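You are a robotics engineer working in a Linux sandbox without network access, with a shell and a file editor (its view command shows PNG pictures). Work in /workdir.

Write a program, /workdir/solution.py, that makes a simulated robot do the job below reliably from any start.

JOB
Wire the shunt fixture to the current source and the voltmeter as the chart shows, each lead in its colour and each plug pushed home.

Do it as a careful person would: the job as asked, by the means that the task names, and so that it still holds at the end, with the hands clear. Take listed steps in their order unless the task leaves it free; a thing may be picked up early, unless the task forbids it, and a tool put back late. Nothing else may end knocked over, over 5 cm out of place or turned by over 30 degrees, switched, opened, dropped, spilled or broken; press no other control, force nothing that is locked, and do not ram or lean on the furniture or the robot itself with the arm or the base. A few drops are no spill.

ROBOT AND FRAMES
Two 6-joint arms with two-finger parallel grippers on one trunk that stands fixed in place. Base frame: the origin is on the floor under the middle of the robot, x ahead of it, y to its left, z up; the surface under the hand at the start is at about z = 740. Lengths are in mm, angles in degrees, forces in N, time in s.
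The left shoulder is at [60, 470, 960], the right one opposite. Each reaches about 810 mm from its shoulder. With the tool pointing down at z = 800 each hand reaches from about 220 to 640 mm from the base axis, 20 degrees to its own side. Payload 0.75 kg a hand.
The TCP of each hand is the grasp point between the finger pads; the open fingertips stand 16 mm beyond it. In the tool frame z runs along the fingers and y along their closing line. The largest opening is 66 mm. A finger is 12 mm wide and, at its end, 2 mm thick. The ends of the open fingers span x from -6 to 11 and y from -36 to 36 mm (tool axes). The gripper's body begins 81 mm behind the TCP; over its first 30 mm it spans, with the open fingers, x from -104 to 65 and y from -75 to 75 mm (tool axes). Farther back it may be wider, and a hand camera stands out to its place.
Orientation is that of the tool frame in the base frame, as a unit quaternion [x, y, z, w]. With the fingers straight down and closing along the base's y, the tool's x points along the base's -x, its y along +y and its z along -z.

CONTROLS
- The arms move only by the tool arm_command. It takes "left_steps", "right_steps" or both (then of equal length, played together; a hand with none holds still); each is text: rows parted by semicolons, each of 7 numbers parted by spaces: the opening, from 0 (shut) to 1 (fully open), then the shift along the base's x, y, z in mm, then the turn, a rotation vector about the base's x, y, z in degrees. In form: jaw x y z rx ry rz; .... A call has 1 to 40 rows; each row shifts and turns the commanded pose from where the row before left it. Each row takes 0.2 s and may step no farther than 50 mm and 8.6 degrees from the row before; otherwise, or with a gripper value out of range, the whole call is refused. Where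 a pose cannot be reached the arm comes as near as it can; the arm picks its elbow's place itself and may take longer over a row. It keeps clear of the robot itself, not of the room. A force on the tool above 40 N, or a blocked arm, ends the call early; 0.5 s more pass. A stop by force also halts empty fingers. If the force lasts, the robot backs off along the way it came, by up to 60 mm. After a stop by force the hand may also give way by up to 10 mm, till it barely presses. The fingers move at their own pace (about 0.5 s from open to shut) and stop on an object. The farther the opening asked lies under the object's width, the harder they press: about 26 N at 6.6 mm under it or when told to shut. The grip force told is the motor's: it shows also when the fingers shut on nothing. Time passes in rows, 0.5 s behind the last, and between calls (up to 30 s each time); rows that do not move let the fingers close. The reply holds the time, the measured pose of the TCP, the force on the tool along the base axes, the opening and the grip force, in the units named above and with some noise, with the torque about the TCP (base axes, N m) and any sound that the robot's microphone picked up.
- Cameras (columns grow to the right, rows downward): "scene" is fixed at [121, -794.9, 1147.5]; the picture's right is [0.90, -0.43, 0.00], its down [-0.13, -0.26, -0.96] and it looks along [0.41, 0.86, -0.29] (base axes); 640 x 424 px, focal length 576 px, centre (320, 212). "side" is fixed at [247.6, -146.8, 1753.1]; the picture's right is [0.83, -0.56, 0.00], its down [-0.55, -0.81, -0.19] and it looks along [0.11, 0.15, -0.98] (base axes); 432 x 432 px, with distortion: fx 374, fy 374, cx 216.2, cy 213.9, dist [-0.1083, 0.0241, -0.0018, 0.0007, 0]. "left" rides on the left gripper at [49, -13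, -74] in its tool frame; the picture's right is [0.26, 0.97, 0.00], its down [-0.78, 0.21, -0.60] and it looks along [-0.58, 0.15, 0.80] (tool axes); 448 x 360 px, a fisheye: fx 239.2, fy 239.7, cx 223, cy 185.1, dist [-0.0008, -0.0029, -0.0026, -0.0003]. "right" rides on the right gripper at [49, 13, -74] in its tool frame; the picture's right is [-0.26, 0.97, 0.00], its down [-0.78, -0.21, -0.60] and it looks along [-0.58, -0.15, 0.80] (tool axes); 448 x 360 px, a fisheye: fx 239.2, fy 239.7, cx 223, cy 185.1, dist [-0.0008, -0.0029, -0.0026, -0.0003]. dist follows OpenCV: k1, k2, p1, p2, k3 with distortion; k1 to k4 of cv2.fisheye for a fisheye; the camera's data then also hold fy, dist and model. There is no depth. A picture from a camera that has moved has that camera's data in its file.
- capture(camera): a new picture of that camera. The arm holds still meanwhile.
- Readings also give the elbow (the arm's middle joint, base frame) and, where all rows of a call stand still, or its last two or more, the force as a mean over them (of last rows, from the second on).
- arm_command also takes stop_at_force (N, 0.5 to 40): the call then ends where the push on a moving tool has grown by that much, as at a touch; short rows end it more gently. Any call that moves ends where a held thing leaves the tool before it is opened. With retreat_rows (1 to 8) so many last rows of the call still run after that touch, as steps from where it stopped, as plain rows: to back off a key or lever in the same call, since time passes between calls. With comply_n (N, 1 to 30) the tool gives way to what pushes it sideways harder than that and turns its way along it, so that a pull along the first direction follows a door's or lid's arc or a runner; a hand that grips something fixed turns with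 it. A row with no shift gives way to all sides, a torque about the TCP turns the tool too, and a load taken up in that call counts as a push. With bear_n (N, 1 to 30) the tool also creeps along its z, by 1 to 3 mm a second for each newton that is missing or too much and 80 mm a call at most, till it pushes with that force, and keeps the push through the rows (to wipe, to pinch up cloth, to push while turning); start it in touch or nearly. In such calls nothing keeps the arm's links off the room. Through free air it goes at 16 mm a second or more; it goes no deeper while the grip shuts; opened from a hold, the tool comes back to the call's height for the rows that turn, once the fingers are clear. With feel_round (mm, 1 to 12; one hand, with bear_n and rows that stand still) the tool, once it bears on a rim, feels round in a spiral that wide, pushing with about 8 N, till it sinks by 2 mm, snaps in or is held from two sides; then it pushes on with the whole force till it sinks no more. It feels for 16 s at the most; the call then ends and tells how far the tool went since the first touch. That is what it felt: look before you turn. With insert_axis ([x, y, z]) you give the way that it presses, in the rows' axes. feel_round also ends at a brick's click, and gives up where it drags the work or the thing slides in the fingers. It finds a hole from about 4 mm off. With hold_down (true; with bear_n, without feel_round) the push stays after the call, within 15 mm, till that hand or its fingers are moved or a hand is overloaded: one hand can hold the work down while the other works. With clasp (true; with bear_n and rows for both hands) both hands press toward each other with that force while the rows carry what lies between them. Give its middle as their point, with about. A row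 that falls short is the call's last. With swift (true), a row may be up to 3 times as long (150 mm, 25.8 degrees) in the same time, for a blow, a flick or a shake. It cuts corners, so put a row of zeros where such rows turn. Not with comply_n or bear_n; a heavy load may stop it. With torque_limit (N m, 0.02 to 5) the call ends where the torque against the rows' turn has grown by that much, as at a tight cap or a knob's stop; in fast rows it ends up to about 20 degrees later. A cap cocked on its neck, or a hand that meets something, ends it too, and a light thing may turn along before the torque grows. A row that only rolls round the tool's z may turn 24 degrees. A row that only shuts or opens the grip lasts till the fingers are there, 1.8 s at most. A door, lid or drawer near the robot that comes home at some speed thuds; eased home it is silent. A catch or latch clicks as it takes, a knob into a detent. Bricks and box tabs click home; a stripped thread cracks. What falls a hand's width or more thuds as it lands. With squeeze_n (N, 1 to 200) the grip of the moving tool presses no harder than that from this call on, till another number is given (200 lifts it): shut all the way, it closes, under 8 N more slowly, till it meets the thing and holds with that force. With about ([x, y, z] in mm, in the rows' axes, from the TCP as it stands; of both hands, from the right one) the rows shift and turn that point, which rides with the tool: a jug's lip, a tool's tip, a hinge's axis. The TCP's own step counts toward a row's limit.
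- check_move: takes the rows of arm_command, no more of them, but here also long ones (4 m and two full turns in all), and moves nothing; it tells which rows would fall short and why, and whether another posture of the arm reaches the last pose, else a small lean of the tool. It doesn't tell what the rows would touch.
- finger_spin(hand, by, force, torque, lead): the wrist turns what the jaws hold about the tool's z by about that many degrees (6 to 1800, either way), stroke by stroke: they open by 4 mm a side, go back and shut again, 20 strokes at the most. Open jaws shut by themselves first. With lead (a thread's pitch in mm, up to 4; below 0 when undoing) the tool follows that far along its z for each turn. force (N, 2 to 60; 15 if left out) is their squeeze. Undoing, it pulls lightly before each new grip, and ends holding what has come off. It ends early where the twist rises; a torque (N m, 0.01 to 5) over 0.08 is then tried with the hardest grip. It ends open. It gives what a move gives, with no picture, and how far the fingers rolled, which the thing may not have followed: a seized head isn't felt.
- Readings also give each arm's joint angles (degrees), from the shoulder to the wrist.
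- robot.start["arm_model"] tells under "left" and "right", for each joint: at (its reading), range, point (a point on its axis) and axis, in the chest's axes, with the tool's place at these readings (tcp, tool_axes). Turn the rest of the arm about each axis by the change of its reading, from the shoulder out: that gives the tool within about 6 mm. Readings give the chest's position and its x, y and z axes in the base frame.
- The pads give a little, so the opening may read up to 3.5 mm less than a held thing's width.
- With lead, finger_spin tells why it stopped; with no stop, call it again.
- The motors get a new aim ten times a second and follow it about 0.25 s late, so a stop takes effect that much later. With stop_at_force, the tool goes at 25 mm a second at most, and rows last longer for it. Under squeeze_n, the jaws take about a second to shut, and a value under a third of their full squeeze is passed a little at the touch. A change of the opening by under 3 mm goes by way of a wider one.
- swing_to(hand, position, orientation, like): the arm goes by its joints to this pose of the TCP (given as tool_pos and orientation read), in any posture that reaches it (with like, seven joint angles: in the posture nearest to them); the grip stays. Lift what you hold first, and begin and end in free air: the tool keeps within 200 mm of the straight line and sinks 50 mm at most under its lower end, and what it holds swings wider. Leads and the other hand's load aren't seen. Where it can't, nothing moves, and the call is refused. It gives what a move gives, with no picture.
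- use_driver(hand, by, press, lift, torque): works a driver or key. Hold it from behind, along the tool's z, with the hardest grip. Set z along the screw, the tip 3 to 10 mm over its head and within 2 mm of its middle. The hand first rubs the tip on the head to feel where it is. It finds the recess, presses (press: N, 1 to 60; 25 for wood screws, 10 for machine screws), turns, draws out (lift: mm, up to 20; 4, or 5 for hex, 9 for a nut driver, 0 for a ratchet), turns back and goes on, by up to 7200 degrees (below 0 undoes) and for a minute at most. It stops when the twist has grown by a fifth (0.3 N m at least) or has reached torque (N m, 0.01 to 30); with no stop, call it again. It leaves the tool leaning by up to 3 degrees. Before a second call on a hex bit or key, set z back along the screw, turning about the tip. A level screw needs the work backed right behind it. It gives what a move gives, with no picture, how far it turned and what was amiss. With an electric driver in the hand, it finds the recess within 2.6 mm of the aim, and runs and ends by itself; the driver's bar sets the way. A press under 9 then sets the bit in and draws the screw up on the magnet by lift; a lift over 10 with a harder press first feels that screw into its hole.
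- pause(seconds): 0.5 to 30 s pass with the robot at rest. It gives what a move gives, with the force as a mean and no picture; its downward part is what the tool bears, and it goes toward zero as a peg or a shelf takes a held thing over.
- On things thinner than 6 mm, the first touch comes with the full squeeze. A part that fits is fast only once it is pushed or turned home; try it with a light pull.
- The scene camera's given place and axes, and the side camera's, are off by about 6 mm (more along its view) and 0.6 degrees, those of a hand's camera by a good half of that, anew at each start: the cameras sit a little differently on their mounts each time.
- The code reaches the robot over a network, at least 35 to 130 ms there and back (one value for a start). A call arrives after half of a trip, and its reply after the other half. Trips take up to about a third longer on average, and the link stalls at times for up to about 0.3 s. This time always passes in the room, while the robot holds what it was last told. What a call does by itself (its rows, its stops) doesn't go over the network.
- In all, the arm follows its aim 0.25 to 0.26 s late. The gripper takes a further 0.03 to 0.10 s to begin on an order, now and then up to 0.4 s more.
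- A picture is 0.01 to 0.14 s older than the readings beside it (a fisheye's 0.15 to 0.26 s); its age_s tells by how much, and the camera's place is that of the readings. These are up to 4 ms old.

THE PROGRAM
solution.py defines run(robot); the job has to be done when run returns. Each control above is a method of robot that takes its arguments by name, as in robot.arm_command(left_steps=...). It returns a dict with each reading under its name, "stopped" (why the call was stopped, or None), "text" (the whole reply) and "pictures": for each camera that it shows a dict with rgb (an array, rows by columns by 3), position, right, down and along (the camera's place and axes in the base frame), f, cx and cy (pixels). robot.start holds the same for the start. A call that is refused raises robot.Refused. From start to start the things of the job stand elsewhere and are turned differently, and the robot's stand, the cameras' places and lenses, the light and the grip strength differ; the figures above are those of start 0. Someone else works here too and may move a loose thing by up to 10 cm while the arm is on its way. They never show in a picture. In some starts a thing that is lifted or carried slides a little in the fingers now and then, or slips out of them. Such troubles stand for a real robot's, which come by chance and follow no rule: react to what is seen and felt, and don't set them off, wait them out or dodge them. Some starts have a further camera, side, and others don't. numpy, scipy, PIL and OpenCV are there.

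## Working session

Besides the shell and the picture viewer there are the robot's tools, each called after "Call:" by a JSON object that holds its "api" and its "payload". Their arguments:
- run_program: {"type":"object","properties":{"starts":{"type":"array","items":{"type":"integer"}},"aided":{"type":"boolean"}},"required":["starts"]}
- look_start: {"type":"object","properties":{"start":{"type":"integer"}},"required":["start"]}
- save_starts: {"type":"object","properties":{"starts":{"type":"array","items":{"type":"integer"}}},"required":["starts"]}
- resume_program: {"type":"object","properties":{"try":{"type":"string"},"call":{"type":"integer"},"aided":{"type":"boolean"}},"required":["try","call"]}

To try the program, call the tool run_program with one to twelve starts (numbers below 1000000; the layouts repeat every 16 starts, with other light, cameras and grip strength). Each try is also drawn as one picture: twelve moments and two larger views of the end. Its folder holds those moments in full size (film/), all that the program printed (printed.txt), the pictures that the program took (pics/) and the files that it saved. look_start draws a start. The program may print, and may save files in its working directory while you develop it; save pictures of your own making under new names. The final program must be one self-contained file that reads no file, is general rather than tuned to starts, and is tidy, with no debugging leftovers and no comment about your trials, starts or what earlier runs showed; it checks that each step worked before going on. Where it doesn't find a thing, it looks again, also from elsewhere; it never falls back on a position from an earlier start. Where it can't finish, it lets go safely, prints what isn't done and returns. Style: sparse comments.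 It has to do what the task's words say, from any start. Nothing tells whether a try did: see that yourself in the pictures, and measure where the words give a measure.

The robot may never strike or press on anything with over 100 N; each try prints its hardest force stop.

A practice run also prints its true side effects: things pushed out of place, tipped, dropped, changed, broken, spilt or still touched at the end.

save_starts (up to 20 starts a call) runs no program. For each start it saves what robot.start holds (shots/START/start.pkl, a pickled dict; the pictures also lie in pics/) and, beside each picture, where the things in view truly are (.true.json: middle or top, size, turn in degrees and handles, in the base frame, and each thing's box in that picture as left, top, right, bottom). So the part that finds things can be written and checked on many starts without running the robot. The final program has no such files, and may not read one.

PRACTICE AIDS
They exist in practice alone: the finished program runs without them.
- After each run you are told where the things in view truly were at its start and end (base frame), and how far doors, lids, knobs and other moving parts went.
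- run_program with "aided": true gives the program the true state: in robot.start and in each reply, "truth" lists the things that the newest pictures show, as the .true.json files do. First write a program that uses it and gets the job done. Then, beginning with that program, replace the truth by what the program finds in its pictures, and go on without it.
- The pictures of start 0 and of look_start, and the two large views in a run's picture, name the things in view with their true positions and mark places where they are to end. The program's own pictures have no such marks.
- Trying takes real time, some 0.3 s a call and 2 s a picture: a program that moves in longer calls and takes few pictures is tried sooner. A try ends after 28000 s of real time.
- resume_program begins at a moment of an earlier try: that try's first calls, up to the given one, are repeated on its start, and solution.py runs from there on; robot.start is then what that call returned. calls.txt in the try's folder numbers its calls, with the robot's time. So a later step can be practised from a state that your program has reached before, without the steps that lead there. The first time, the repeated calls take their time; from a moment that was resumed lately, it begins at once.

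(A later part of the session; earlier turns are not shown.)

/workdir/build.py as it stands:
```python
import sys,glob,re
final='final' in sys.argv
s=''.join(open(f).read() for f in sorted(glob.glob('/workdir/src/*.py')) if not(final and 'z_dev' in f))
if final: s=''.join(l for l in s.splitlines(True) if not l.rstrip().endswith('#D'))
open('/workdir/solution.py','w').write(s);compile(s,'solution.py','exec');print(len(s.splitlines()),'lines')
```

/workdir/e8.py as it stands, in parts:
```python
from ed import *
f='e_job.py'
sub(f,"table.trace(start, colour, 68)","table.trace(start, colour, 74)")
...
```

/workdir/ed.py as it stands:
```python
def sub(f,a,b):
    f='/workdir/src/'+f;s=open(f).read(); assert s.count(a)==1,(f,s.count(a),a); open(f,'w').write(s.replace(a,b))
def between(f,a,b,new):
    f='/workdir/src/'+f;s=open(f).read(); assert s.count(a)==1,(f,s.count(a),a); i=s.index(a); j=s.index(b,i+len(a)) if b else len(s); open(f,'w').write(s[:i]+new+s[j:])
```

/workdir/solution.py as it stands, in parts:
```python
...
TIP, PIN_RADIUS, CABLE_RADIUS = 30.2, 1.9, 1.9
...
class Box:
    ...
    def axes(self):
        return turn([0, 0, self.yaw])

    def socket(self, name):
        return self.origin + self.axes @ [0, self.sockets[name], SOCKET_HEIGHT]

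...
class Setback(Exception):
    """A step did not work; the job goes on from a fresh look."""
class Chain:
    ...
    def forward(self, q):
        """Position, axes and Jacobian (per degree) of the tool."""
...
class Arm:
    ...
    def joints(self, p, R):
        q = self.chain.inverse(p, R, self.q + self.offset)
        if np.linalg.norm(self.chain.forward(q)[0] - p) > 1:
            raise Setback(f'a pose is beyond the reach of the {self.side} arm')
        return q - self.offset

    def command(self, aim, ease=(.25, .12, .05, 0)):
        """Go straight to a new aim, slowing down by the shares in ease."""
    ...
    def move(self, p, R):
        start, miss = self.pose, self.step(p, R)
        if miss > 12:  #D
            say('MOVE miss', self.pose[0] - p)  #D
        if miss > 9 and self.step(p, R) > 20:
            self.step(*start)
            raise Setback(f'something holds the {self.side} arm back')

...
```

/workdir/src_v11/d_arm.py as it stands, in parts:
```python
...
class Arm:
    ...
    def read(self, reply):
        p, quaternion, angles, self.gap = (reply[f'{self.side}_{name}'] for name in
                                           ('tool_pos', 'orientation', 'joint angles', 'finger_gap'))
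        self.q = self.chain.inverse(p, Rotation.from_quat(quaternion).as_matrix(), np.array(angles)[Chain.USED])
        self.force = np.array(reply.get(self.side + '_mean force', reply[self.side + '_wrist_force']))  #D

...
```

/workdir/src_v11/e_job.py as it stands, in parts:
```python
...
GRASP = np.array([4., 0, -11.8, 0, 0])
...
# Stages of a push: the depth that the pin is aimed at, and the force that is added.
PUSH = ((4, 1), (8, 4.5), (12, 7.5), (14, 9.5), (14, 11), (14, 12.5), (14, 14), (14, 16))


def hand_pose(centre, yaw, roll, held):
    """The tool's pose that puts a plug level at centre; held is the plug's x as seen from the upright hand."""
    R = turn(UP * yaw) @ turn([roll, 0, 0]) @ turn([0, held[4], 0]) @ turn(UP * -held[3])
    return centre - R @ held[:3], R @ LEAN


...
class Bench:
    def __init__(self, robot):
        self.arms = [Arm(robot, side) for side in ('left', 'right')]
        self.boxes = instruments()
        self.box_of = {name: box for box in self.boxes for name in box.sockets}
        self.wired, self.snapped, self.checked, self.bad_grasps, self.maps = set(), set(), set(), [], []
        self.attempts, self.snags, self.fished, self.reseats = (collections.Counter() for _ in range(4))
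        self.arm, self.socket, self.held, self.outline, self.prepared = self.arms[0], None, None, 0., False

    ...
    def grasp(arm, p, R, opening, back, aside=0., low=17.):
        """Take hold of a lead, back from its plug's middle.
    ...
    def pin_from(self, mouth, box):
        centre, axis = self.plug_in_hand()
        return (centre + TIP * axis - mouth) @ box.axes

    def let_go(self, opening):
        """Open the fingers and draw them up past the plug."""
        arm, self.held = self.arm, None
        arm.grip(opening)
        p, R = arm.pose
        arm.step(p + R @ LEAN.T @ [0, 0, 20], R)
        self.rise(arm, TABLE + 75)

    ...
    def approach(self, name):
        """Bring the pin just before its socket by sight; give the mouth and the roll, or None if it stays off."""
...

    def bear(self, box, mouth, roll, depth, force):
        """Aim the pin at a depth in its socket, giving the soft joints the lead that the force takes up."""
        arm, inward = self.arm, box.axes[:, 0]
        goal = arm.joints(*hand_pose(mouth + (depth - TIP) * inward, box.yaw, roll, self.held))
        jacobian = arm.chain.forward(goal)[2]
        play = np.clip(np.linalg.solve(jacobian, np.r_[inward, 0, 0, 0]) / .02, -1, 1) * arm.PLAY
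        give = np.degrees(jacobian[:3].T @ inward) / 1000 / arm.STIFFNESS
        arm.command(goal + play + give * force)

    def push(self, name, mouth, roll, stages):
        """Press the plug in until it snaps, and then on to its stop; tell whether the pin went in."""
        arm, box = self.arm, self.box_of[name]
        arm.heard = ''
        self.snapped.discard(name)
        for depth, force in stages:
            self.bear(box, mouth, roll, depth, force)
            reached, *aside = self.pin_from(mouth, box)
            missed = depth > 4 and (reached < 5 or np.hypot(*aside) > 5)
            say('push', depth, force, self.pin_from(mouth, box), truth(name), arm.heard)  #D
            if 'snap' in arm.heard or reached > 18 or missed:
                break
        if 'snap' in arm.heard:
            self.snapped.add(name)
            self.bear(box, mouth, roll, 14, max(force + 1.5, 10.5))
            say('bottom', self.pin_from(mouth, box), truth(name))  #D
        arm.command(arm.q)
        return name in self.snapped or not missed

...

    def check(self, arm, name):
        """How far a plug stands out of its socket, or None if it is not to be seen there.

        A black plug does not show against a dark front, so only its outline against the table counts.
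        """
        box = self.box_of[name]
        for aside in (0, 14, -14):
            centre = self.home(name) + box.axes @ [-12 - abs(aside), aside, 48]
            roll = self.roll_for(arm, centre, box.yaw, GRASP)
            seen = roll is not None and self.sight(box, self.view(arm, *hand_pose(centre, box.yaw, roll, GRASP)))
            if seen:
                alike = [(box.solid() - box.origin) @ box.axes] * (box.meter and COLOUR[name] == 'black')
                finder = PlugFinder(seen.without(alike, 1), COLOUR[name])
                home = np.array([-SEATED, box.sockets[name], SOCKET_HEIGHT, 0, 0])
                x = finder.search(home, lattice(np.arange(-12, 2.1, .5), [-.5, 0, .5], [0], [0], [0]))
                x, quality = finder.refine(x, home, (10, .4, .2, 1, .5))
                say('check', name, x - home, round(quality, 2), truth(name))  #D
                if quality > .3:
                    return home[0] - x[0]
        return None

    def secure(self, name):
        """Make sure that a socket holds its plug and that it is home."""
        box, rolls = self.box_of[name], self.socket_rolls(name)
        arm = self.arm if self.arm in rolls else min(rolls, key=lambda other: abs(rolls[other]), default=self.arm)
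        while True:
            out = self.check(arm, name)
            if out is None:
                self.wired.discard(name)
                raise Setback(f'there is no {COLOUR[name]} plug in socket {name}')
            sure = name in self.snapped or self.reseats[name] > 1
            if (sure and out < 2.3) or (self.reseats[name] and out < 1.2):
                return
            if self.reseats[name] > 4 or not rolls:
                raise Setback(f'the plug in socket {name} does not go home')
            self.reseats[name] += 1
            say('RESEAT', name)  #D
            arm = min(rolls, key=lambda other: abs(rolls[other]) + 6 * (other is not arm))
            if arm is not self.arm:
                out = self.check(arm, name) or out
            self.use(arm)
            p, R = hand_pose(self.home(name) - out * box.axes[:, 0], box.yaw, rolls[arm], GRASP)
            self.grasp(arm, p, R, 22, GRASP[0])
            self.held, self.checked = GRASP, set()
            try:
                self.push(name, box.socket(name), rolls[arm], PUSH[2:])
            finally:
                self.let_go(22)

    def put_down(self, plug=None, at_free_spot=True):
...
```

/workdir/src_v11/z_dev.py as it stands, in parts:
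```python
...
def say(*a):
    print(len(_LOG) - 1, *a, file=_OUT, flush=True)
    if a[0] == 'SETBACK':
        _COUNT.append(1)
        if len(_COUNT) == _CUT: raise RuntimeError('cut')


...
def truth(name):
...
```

```bash
cd /workdir && grep -n "meter" src/b_panel.py | head; awk '$1>=725 && $1<=790' runs/026_start3042/out.txt | cut -c1-190; echo; awk '$1>=615 && $1<=670' runs/016_start8/out.txt | grep -v "held\|carry" | cut -c1-170
```

```text
20:    def __init__(self, title, width, paint, ink, rings, meter):
21:        self.title, self.width, self.meter = title, width, meter
51:            rim = ink if self.meter else rings[name]
54:        if self.meter:
76:        top = BOX_HEIGHT + np.where((x > 12) & (np.abs(y) < 58) & (not self.meter), 15, 0)
89:        if self.meter:
727 carry [1, 1, 2, 3]
728 held [  3.95  -0.19 -12.64  -0.66  -1.44] 0.86
728 held fresh [  4.18  -0.27 -12.89  -0.57  -0.94] 0.86
728 approach 85 roll 0.0 match 0.89 miss [-86.01  -2.17  25.76] mouth [ 1.13  0.56 -0.56] T [-115.2   -0.9   24.9] yaw -1 tilt 92 box [543.0, -168.0]
730 held [  4.3   -0.45 -13.21  -0.63  -0.59] 0.87
730 approach 28 roll 0.0 match 0.87 miss [-32.41  -3.1   -3.98] mouth [ 1.44 -0.5  -0.74] T [-61.   -2.   -4.1] yaw 0 tilt 91 box [543.0, -168.0]
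732 held [  4.07  -0.49 -13.14  -0.78  -0.68] 0.77
732 approach 12 roll 0.0 match 0.88 miss [-11.73   2.36  -0.53] mouth [ 0.83 -0.65 -0.6 ] T [-41.3   3.   -0.1] yaw 1 tilt 91 box [543.0, -168.0]
734 held [  4.01  -0.49 -13.03  -0.96  -1.04] 0.77
734 approach 4 roll 0.0 match 0.85 miss [-4.81 -2.07 -0.3 ] mouth [ 0.74 -0.48 -0.54] T [-34.1  -0.6  -0.1] yaw 1 tilt 91 box [543.0, -168.0]
735 push 4 1 [ 4.08 -1.03 -1.2 ] T [-25.1  -0.1  -0.1] yaw 1 tilt 90 box [543.0, -168.0] 
736 push 8 4.5 [ 8.78 -0.88 -1.33] T [-21.1   0.1  -0.1] yaw 1 tilt 90 box [543.0, -168.0] 
737 push 12 7.5 [11.82  0.25 -1.23] T [-18.8  -0.1  -0.1] yaw 1 tilt 90 box [543.0, -168.0] 
738 push 14 9.5 [13.88  1.51 -0.73] T [-18.5  -1.3  -0.1] yaw 3 tilt 90 box [545.0, -167.0] 
739 push 14 11 [15.38  2.48 -0.28] T [-17.6  -0.2  -0.1] yaw 3 tilt 89 box [545.0, -167.0] 
740 push 14 12.5 [16.54  2.89  0.09] T [-18.2  -1.5   0.9] yaw 4 tilt 88 box [546.0, -167.0] 
745 sight BENCH VOLTMETER 0.92 0.92 [4.64 3.7  0.  ] -2.7
745 check VOLTS [-3.5  -0.5  -0.04  0.45 -0.27] 0.83 T [-18.3  -0.5  -0.1] yaw 1 tilt 90 box [546.0, -166.0]
745 RESEAT VOLTS
749 over [ 0.37 -0.36 -0.74]
751 down [-0.97 -0.93 -1.34] 21.9
753 grip [-1.37 -0.57 -0.92] 11.2
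754 push 12 7.5 [10.    0.7  -1.56] T [-18.4   0.5  -0.1] yaw 0 tilt 89 box [547.0, -166.0] 
755 push 14 9.5 [11.74  1.84 -1.19] T [-18.2   0.4  -0.1] yaw 1 tilt 89 box [548.0, -166.0] 
756 push 14 11 [13.79  2.9  -0.71] T [-18.9  -0.9   0.9] yaw 2 tilt 88 box [549.0, -166.0] 
757 push 14 12.5 [14.43  3.52 -0.5 ] T [-18.5  -2.1   0.9] yaw 3 tilt 88 box [549.0, -165.0] 
758 push 14 14 [15.59  3.5  -0.16] T [-18.7  -1.1   0.9] yaw 3 tilt 87 box [550.0, -166.0] 
759 push 14 16 [26.26 -5.5   1.25] T [-17.9  -0.8   1.9] yaw 1 tilt 86 box [560.0, -175.0] 
764 sight BENCH VOLTMETER 0.0 0.94 [14.04 -5.91  0.  ] -2.5
764 check VOLTS [-3.14 -0.43  0.    0.6  -0.4 ] 0.79 T [-18.    0.2  -0.1] yaw 0 tilt 90 box [560.0, -175.0]
764 RESEAT VOLTS
768 over [ 0.07 -1.23  0.51]
770 down [-1.17 -0.48 -0.61] 21.9
772 grip [-0.93 -0.32 -0.7 ] 10.9
773 push 12 7.5 [10.2   0.15 -1.25] T [-18.    0.2  -0.1] yaw 0 tilt 90 box [560.0, -175.0] 
774 push 14 9.5 [12.16  1.63 -0.89] T [-17.7  -0.9  -0.1] yaw 1 tilt 89 box [561.0, -174.0] 
775 push 14 11 [14.44  2.59 -0.72] T [-16.5  -0.9  -0.1] yaw 2 tilt 89 box [562.0, -174.0] 
776 push 14 12.5 [15.6   3.05 -0.21] T [-17.2  -2.1   0.9] yaw 3 tilt 89 box [562.0, -174.0] 
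777 push 14 14 [16.37  3.4  -0.01] T [-17.4  -1.1   0.9] yaw 3 tilt 88 box [563.0, -174.0] 
778 push 14 16 [27.25 -5.93  1.18] T [-16.7   0.1   1.9] yaw 1 tilt 88 box [573.0, -184.0] 
783 sight BENCH VOLTMETER 0.0 0.94 [13.61 -6.82  0.  ] -2.2
783 check VOLTS [-1.7  -0.54 -0.01  0.61 -0.41] 0.85 T [-17.4  -1.1  -0.1] yaw 1 tilt 89 box [573.0, -184.0]
786 sight BENCH VOLTMETER 0.89 0.89 [-1.73  0.97  0.  ] -0.2
788 sight SHUNT FIXTURE 0.91 0.91 [-0.42  0.99  0.  ] 0.5
789 MOVE miss [-0.95 -0.95 12.24]

616 approach 28 roll 0.0 match 0.95 miss [-31.05  -0.88  -3.25] mouth [ 1.01  1.04 -0.29] T [-60.1  -1.3  -4.1] yaw 1 tilt 90 box [543.0, -163.0]
618 approach 12 roll 0.0 match 0.94 miss [-11.77   0.74  -0.37] mouth [1.11 0.8  0.16] T [-40.1   0.6  -0.1] yaw 1 tilt 90 box [543.0, -163.0]
620 approach 4 roll 0.0 match 0.93 miss [-4.59 -0.5   0.83] mouth [0.96 0.88 0.21] T [-32.7  -1.    0.9] yaw 1 tilt 90 box [543.0, -163.0]
621 push 4 1 [ 3.79  0.19 -0.09] T [-24.6  -0.5  -0.1] yaw 0 tilt 90 box [543.0, -163.0] 
622 push 8 4.5 [ 8.23  0.18 -0.38] T [-20.5  -0.7  -0.1] yaw 0 tilt 91 box [543.0, -163.0] 
623 push 12 7.5 [10.21  0.65 -0.46] T [-18.5  -0.3  -0.1] yaw -1 tilt 91 box [543.0, -163.0] 
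624 push 14 9.5 [10.88  0.88 -2.15] T [-17.7   0.8  -2.1] yaw -1 tilt 93 box [543.0, -163.0] 
625 push 14 11 [13.87  1.26 -1.94] T [-18.4  -0.4  -2.1] yaw 1 tilt 94 box [545.0, -164.0] 
626 push 14 12.5 [17.62  1.11 -0.89] T [-17.1  -1.3  -1.1] yaw 2 tilt 92 box [547.0, -164.0] 
632 sight BENCH VOLTMETER 0.93 0.93 [4.73 1.15 0.  ] -2.1
632 check VOLTS [-2.51 -0.3  -0.    0.37 -0.  ] 0.88 T [-17.1  -1.3  -1.1] yaw 1 tilt 91 box [547.0, -164.0]
632 RESEAT VOLTS
636 over [1.41 2.64 2.73]
638 down [-3.38 -3.73 -3.4 ] 22.0
640 grip [-5.59 -1.47 -4.8 ] 11.5
641 push 12 7.5 [ 6.47 -0.99 -3.47] T [-17.4  -0.2   0.9] yaw 1 tilt 88 box [547.0, -165.0] 
642 push 14 9.5 [ 7.42  0.21 -2.88] T [-16.7   1.    0.9] yaw 0 tilt 87 box [547.0, -165.0] 
643 push 14 11 [ 8.33  0.63 -2.7 ] T [-17.3  -0.3   0.9] yaw 0 tilt 87 box [548.0, -165.0] 
644 push 14 12.5 [10.64  1.13 -1.62] T [-16.   -1.1   1.9] yaw 1 tilt 86 box [549.0, -165.0] 
645 push 14 14 [15.15  0.98 -1.16] T [-16.3  -0.1   1.9] yaw 1 tilt 85 box [553.0, -167.0] 
646 push 14 16 [15.25  1.01 -1.26] T [-16.3  -0.1   1.9] yaw 1 tilt 85 box [553.0, -167.0] 
652 sight BENCH VOLTMETER 0.94 0.94 [ 6.56 -0.76  0.  ] -1.9
652 check VOLTS [-1.33 -0.42  0.01  1.03 -0.15] 0.85 T [-16.3  -0.1  -0.1] yaw 0 tilt 89 box [553.0, -167.0]
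652 RESEAT VOLTS
656 over [-0.48  0.62 -0.92]
658 down [-7.46  6.3   0.98] 21.3
660 grip [-8.34  5.27 -0.13] 11.3
661 push 12 7.5 [ 4.77  2.49 -0.04] T [-15.5   1.1  -0.1] yaw -1 tilt 90 box [553.0, -167.0] 
667 sight BENCH VOLTMETER 0.94 0.94 [0.83 0.88 0.  ] -0.6
667 check VOLTS [-1.56  0.38 -0.03 -0.95 -0.16] 0.84 T [-15.5   1.1  -0.1] yaw -1 tilt 91 box [553.0, -167.0]
```

```bash
cd /workdir && cat > t70.py <<'E'
import glob,re,collections,numpy as np
pre=[];M=[]
for f in sorted(glob.glob('runs/0??_start*/out.txt')):
    run=f.split('/')[1]
    if not 16<=int(run[:3])<=26: continue
    last=None;prev=None
    for l in open(f).read().splitlines():
        if m:=re.match(r'(\d+) ===== (\w+)',l): name=m[2]
        if m:=re.match(r'(\d+) push (\S+) (\S+) \[(.*?)\]',l):
            r=float(m[4].split()[0])
            if 'snap' in l and last is not None: pre.append((last,run,m[1]))
            last=r
        else:
            if 'heard' not in l: last=None
        if m:=re.match(r'(\d+) approach (\d+) roll (\S+) match (\S+) miss \[(.*?)\] mouth \[(.*?)\] T \[(.*?)\] yaw (\S+)',l):
            miss,mo,T=(np.array(m[i].split(),float) for i in (5,6,7))
            err=miss[1]-(T[1]+29*np.sin(np.radians(float(m[8]))))
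            M.append((run,int(m[1]),name,int(m[2]),float(m[4]),mo,err))
print(sorted(pre)[-8:],len(pre))
for d in (85,28,12,4):
    a=[x for x in M if x[3]==d]
    print(d,len(a),'mouth sd',np.std([x[5] for x in a],0).round(2),'err sd',np.std([x[6] for x in a]).round(2),'match pct',np.percentile([x[4] for x in a],[1,5,25,50]))
for x in M:
    if x[3]==4 and (abs(x[5][1])>2.5 or abs(x[6])>2.5): print(*x[:6],round(x[6],1))
E
python3 t70.py
```

```text
[(14.19, '026_start3050', '128'), (14.21, '026_start3003', '461'), (14.67, '017_start3', '228'), (14.76, '018_start53', '384'), (14.76, '026_start2007', '451'), (14.79, '016_start20', '592'), (14.88, '020_start33', '260'), (15.67, '020_start87', '460')] 479
85 497 mouth sd [0.9  0.54 0.34] err sd 21.47 match pct [0.8096 0.89   0.93   0.95  ]
28 494 mouth sd [0.66 0.8  0.49] err sd 5.21 match pct [0.7865 0.92   0.94   0.95  ]
12 494 mouth sd [0.66 0.95 0.53] err sd 0.63 match pct [0.1953 0.9    0.93   0.94  ]
4 501 mouth sd [0.65 1.09 0.59] err sd 0.72 match pct [0.44 0.87 0.92 0.93]
016_start21 150 C 4 0.94 [-0.11 -2.77 -0.46] -0.8
016_start21 423 B 4 0.92 [ 0.49 -3.04 -0.27] -0.8
016_start21 470 VOLTS 4 0.93 [ 1.48 -3.07 -1.01] 0.0
017_start27 75 PLUS 4 0.94 [-0.29 -2.51  1.38] 0.5
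018_start34 419 B 4 0.93 [-0.67 -2.76 -0.45] -0.1
018_start53 379 A 4 0.95 [-0.57 -3.   -0.34] -0.5
018_start53 433 B 4 0.93 [-0.31 -3.06 -0.66] -0.3
026_start3013 154 C 4 0.94 [-0.   -2.63 -0.62] -0.0
026_start3013 384 A 4 0.95 [-0.29 -3.19 -0.46] -0.3
026_start3028 380 C 4 0.93 [0.44 1.41 0.15] -5.1
026_start3042 365 A 4 0.85 [-0.59 -2.91 -0.93] 2.9
026_start3042 367 A 4 0.3 [-0.59 -2.91 -0.93] 2.0
026_start3042 369 A 4 0.41 [-0.59 -2.91 -0.93] 1.9
026_start3042 383 A 4 0.45 [ 0.74 -3.27 -2.35] 3.6
026_start3042 397 A 4 0.83 [-0.77 -3.53 -1.78] 4.3
026_start3042 399 A 4 0.0 [-0.77 -3.53 -1.78] 4.5
026_start3042 401 A 4 0.5 [-0.77 -3.53 -1.78] 3.6
026_start3042 569 D 4 0.89 [-4.06 -4.56 -0.12] 2.0
```

```bash
cd /workdir && cat > /tmp/e.py <<'E'
from ed import *
f='e_job.py'
sub(f,"""PUSH = ((4, 1), (8, 4.5), (12, 7.5), (14, 9.5), (14, 11), (14, 12.5), (14, 14), (14, 16))
""","""PUSH = ((4, 1), (8, 4.5), (12, 7.5), (14, 9.5), (14, 11), (14, 12.5), (14, 14))
# Slants of the first push and of later ones: toward the middle of a light box, lest it swing away, and downward.
SLANTS = ((.2, 0), (.35, .08), (.5, .1), (.25, 0), (.4, .15), (.1, .05))
""")
between(f,"    def bear(self","    def check(self, arm, name)",'''    def bear(self, name, mouth, roll, depth, force):
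        """Aim the pin at a depth in its socket, giving the soft joints the lead that the force takes up."""
        arm, box = self.arm, self.box_of[name]
        inward, (across, down) = box.axes[:, 0], SLANTS[self.reseats[name]] if depth > 8 else (0, 0)
        load = force * box.axes @ [1, -across * np.sign(box.sockets[name]) * box.meter, -down]
        goal = arm.joints(*hand_pose(mouth + (depth - TIP) * inward, box.yaw, roll, self.held))
        jacobian = arm.chain.forward(goal)[2]
        play = np.clip(np.linalg.solve(jacobian, np.r_[inward, 0, 0, 0]) / .02, -1, 1) * arm.PLAY
        arm.command(goal + play + np.degrees(jacobian[:3].T @ load) / 1000 / arm.STIFFNESS)

    def push(self, name, mouth, roll, stages):
        """Press the plug in until it snaps or the box gives way; tell whether the pin went in."""
        arm, box = self.arm, self.box_of[name]
        for depth, force in stages:
            self.bear(name, mouth, roll, depth, force)
            reached, *aside = self.pin_from(mouth, box)
            missed = depth > 4 and (reached < 5 or np.hypot(*aside) > 5)
            say('push', depth, force, self.pin_from(mouth, box), truth(name), arm.heard)  #D
            if 'snap' in arm.heard or reached > 15.7 or missed:
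                break
        if 'snap' in arm.heard:
            self.bear(name, mouth, roll, 14, max(force + 1.5, 10.5))
            say('bottom', self.pin_from(mouth, box), truth(name))  #D
        arm.command(arm.q)
        return 'snap' in arm.heard or not missed

    def release(self, name):
        self.let_go(22)
        self.snapped[name] = 'snap' in self.arm.heard

    def plug_in(self, name):
        arm, box = self.arm, self.box_of[name]
        self.reseats[name] = 0
        for _ in range(3):
            aimed, arm.heard = self.approach(name), ''
            if aimed and self.push(name, *aimed, PUSH[:-1]):
                break
            say('REDO')  #D
            p, R = arm.pose
            arm.move(p - 30 * box.axes[:, 0], R)
        else:
            raise Setback(f'the pin does not enter socket {name}')
        self.wired.add(name)
        self.release(name)
        self.secure(name)

''')
sub(f,"""            sure = name in self.snapped or self.reseats[name] > 1
            if (sure and out < 2.3) or (self.reseats[name] and out < 1.2):
                return
            if self.reseats[name] > 4 or not rolls:
""","""            if out < (2.3 if self.snapped[name] else min(.4 * self.reseats[name], 1.2)):
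                return
            if self.reseats[name] + 1 == len(SLANTS) or not rolls:
""")
sub(f,"""            self.grasp(arm, p, R, 22, GRASP[0])
            self.held, self.checked = GRASP, set()
            try:
                self.push(name, box.socket(name), rolls[arm], PUSH[2:])
            finally:
                self.let_go(22)
""","""            arm.heard = ''
            self.grasp(arm, p, R, 22, GRASP[0])
            self.held, self.checked = GRASP, set()
            try:
                self.push(name, box.socket(name), rolls[arm], PUSH[2:])
            finally:
                self.release(name)
""")
sub(f,"""        self.wired, self.snapped, self.checked, self.bad_grasps, self.maps = set(), set(), set(), [], []
        self.attempts, self.snags, self.fished, self.reseats = (collections.Counter() for _ in range(4))
""","""        self.wired, self.checked, self.bad_grasps, self.maps = set(), set(), [], []
        self.attempts, self.snags, self.fished, self.snapped, self.reseats = (collections.Counter() for _ in range(5))
""")
E
cat ed.py; PYTHONPATH=. python3 /tmp/e.py && grep -n "snapped\|PUSH\|\.bear(" src/*.py && python3 build.py && sed -n '/def bear/,/def check/p' solution.py | tail -8; cat src/z_dev.py | sed -n 1,83p
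```

```text
def sub(f,a,b):
    f='/workdir/src/'+f;s=open(f).read(); assert s.count(a)==1,(f,s.count(a),a); open(f,'w').write(s.replace(a,b))
def between(f,a,b,new):
    f='/workdir/src/'+f;s=open(f).read(); assert s.count(a)==1,(f,s.count(a),a); i=s.index(a); j=s.index(b,i+len(a)) if b else len(s); open(f,'w').write(s[:i]+new+s[j:])
src/e_job.py:15:PUSH = ((4, 1), (8, 4.5), (12, 7.5), (14, 9.5), (14, 11), (14, 12.5), (14, 14))
src/e_job.py:58:        self.attempts, self.snags, self.fished, self.snapped, self.reseats = (collections.Counter() for _ in range(5))
src/e_job.py:662:            self.bear(name, mouth, roll, depth, force)
src/e_job.py:669:            self.bear(name, mouth, roll, 14, max(force + 1.5, 10.5))
src/e_job.py:676:        self.snapped[name] = 'snap' in self.arm.heard
src/e_job.py:683:            if aimed and self.push(name, *aimed, PUSH[:-1]):
src/e_job.py:724:            if out < (2.3 if self.snapped[name] else min(.4 * self.reseats[name], 1.2)):
src/e_job.py:739:                self.push(name, box.socket(name), rolls[arm], PUSH[2:])
1711 lines
            arm.move(p - 30 * box.axes[:, 0], R)
        else:
            raise Setback(f'the pin does not enter socket {name}')
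        self.wired.add(name)
        self.release(name)
        self.secure(name)

    def check(self, arm, name):


import pickle as _pickle, time as _time, traceback as _tb
np.set_printoptions(precision=2, suppress=True, linewidth=250, legacy='1.25')
_OUT = None
_LOG = []
_TRUE = {}
_COUNT = []
_CUT = 7


def say(*a):
    print(len(_LOG) - 1, *a, file=_OUT, flush=True)
    if a[0] == 'SETBACK':
        _COUNT.append(1)
        if len(_COUNT) == _CUT: raise RuntimeError('cut')


def heard():
    return [l for l in _LOG[-1][2]['text'].split('\n') if not l.startswith(('left', 'right', 'chest', 't:'))]


def truth(name):
    i = [n for n, v in (('current source', 'EARTH MINUS PLUS'), ('shunt fixture', 'A B C D'), ('bench voltmeter', 'VOLTS COM AMPS')) if name in v.split()][0]
    if i not in _TRUE: return ''
    b = _TRUE[i]; R = turn(UP * (b['yaw'] + 90)); y = {'MINUS': 0, 'PLUS': -38, 'A': 57, 'B': 19, 'C': -19, 'D': -57, 'VOLTS': 38, 'COM': 0}[name]
    S = np.r_[b['centre'][:2], 776.1] + R @ [-55, y, 0]
    col = [c for c in CHART if name in CHART[c]][0]
    P = [t for t in _LOG[-1][2].get('truth') or [] if t['name'] == col + ' banana plug']
    if not P: return 'T none'
    t = min(P, key=lambda t: np.linalg.norm(t['centre'] - S))
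    return 'T %s yaw %.0f tilt %s box %s' % (((t['centre'] - S) @ R).round(1), (t['yaw'] - b['yaw'] + 90) % 180 - 90, t['tilt'], b['centre'][:2])


def compare(found, wanted):
    seen = {}
    for e in _LOG[-12:]:
        for c in CHART:
            P = [t for t in e[2].get('truth') or [] if t['name'] == c + ' banana plug' and t['centre'][2] < 770]
            for t in P:
                seen.setdefault(c, [])
                seen[c] = [u for u in seen[c] if np.linalg.norm(np.subtract(u['centre'], t['centre'])) > 8] + [t]
    out = []
    for c in CHART:
        if not wanted[c]: continue
        T = list(seen.get(c, []))
        for i, (x, q) in enumerate(found[c]):
            m = [t for t in T if np.linalg.norm(t['centre'][:2] - x[:2]) < 13]
            if m: T.remove(m[0])
            out.append('%s%s(%.0f,%.0f,%.0f q%.2f%s)' % (c[:3], '' if i < len(wanted[c]) else '-extra', x[0], x[1], x[3], q, '' if m or not seen else ' FALSE'))
        out += ['%s MISSED%s yaw %s tilt %s' % (c, t['centre'], t['yaw'], t['tilt']) for t in T]
    return ' '.join(out)


class _Logged:
    def __init__(self, robot):
        self._r, self.start, self.Refused = robot, robot.start, robot.Refused
        self._note('start', {}, robot.start)

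    def _note(self, name, kw, o):
        o = dict(o); o['pictures'] = {k: dict(p, rgb=cv2.imencode('.png', np.ascontiguousarray(p['rgb']))[1]) for k, p in (o.get('pictures') or {}).items()}
        _LOG.append((name, kw, o))
        for t in o.get('truth') or []: _TRUE[t['name']] = t

    def __getattr__(self, name):
        def call(**kw):
            o = getattr(self._r, name)(**kw); self._note(name, kw, o); return o
        return call


_run = run


def run(robot):
    global _OUT
    _OUT = open('out.txt', 'w'); t0, c0 = _time.time(), _time.process_time()
    try:
        _run(_Logged(robot))
    except Exception:
        say(_tb.format_exc()); print(_tb.format_exc()[-600:])
    finally:
        say('real', _time.time() - t0, 'cpu', _time.process_time() - c0, 'pictures', sum(e[0] == 'capture' for e in _LOG))
        _pickle.dump(_LOG, open('log.pkl', 'wb'))
```

```bash
cd /workdir && rm -rf src_v12 && cp -r src src_v12 && python3 -c "import solution" && df -h /workdir | tail -1
```

```text
/dev/vda        252G  6.2G   75G   8% /
```

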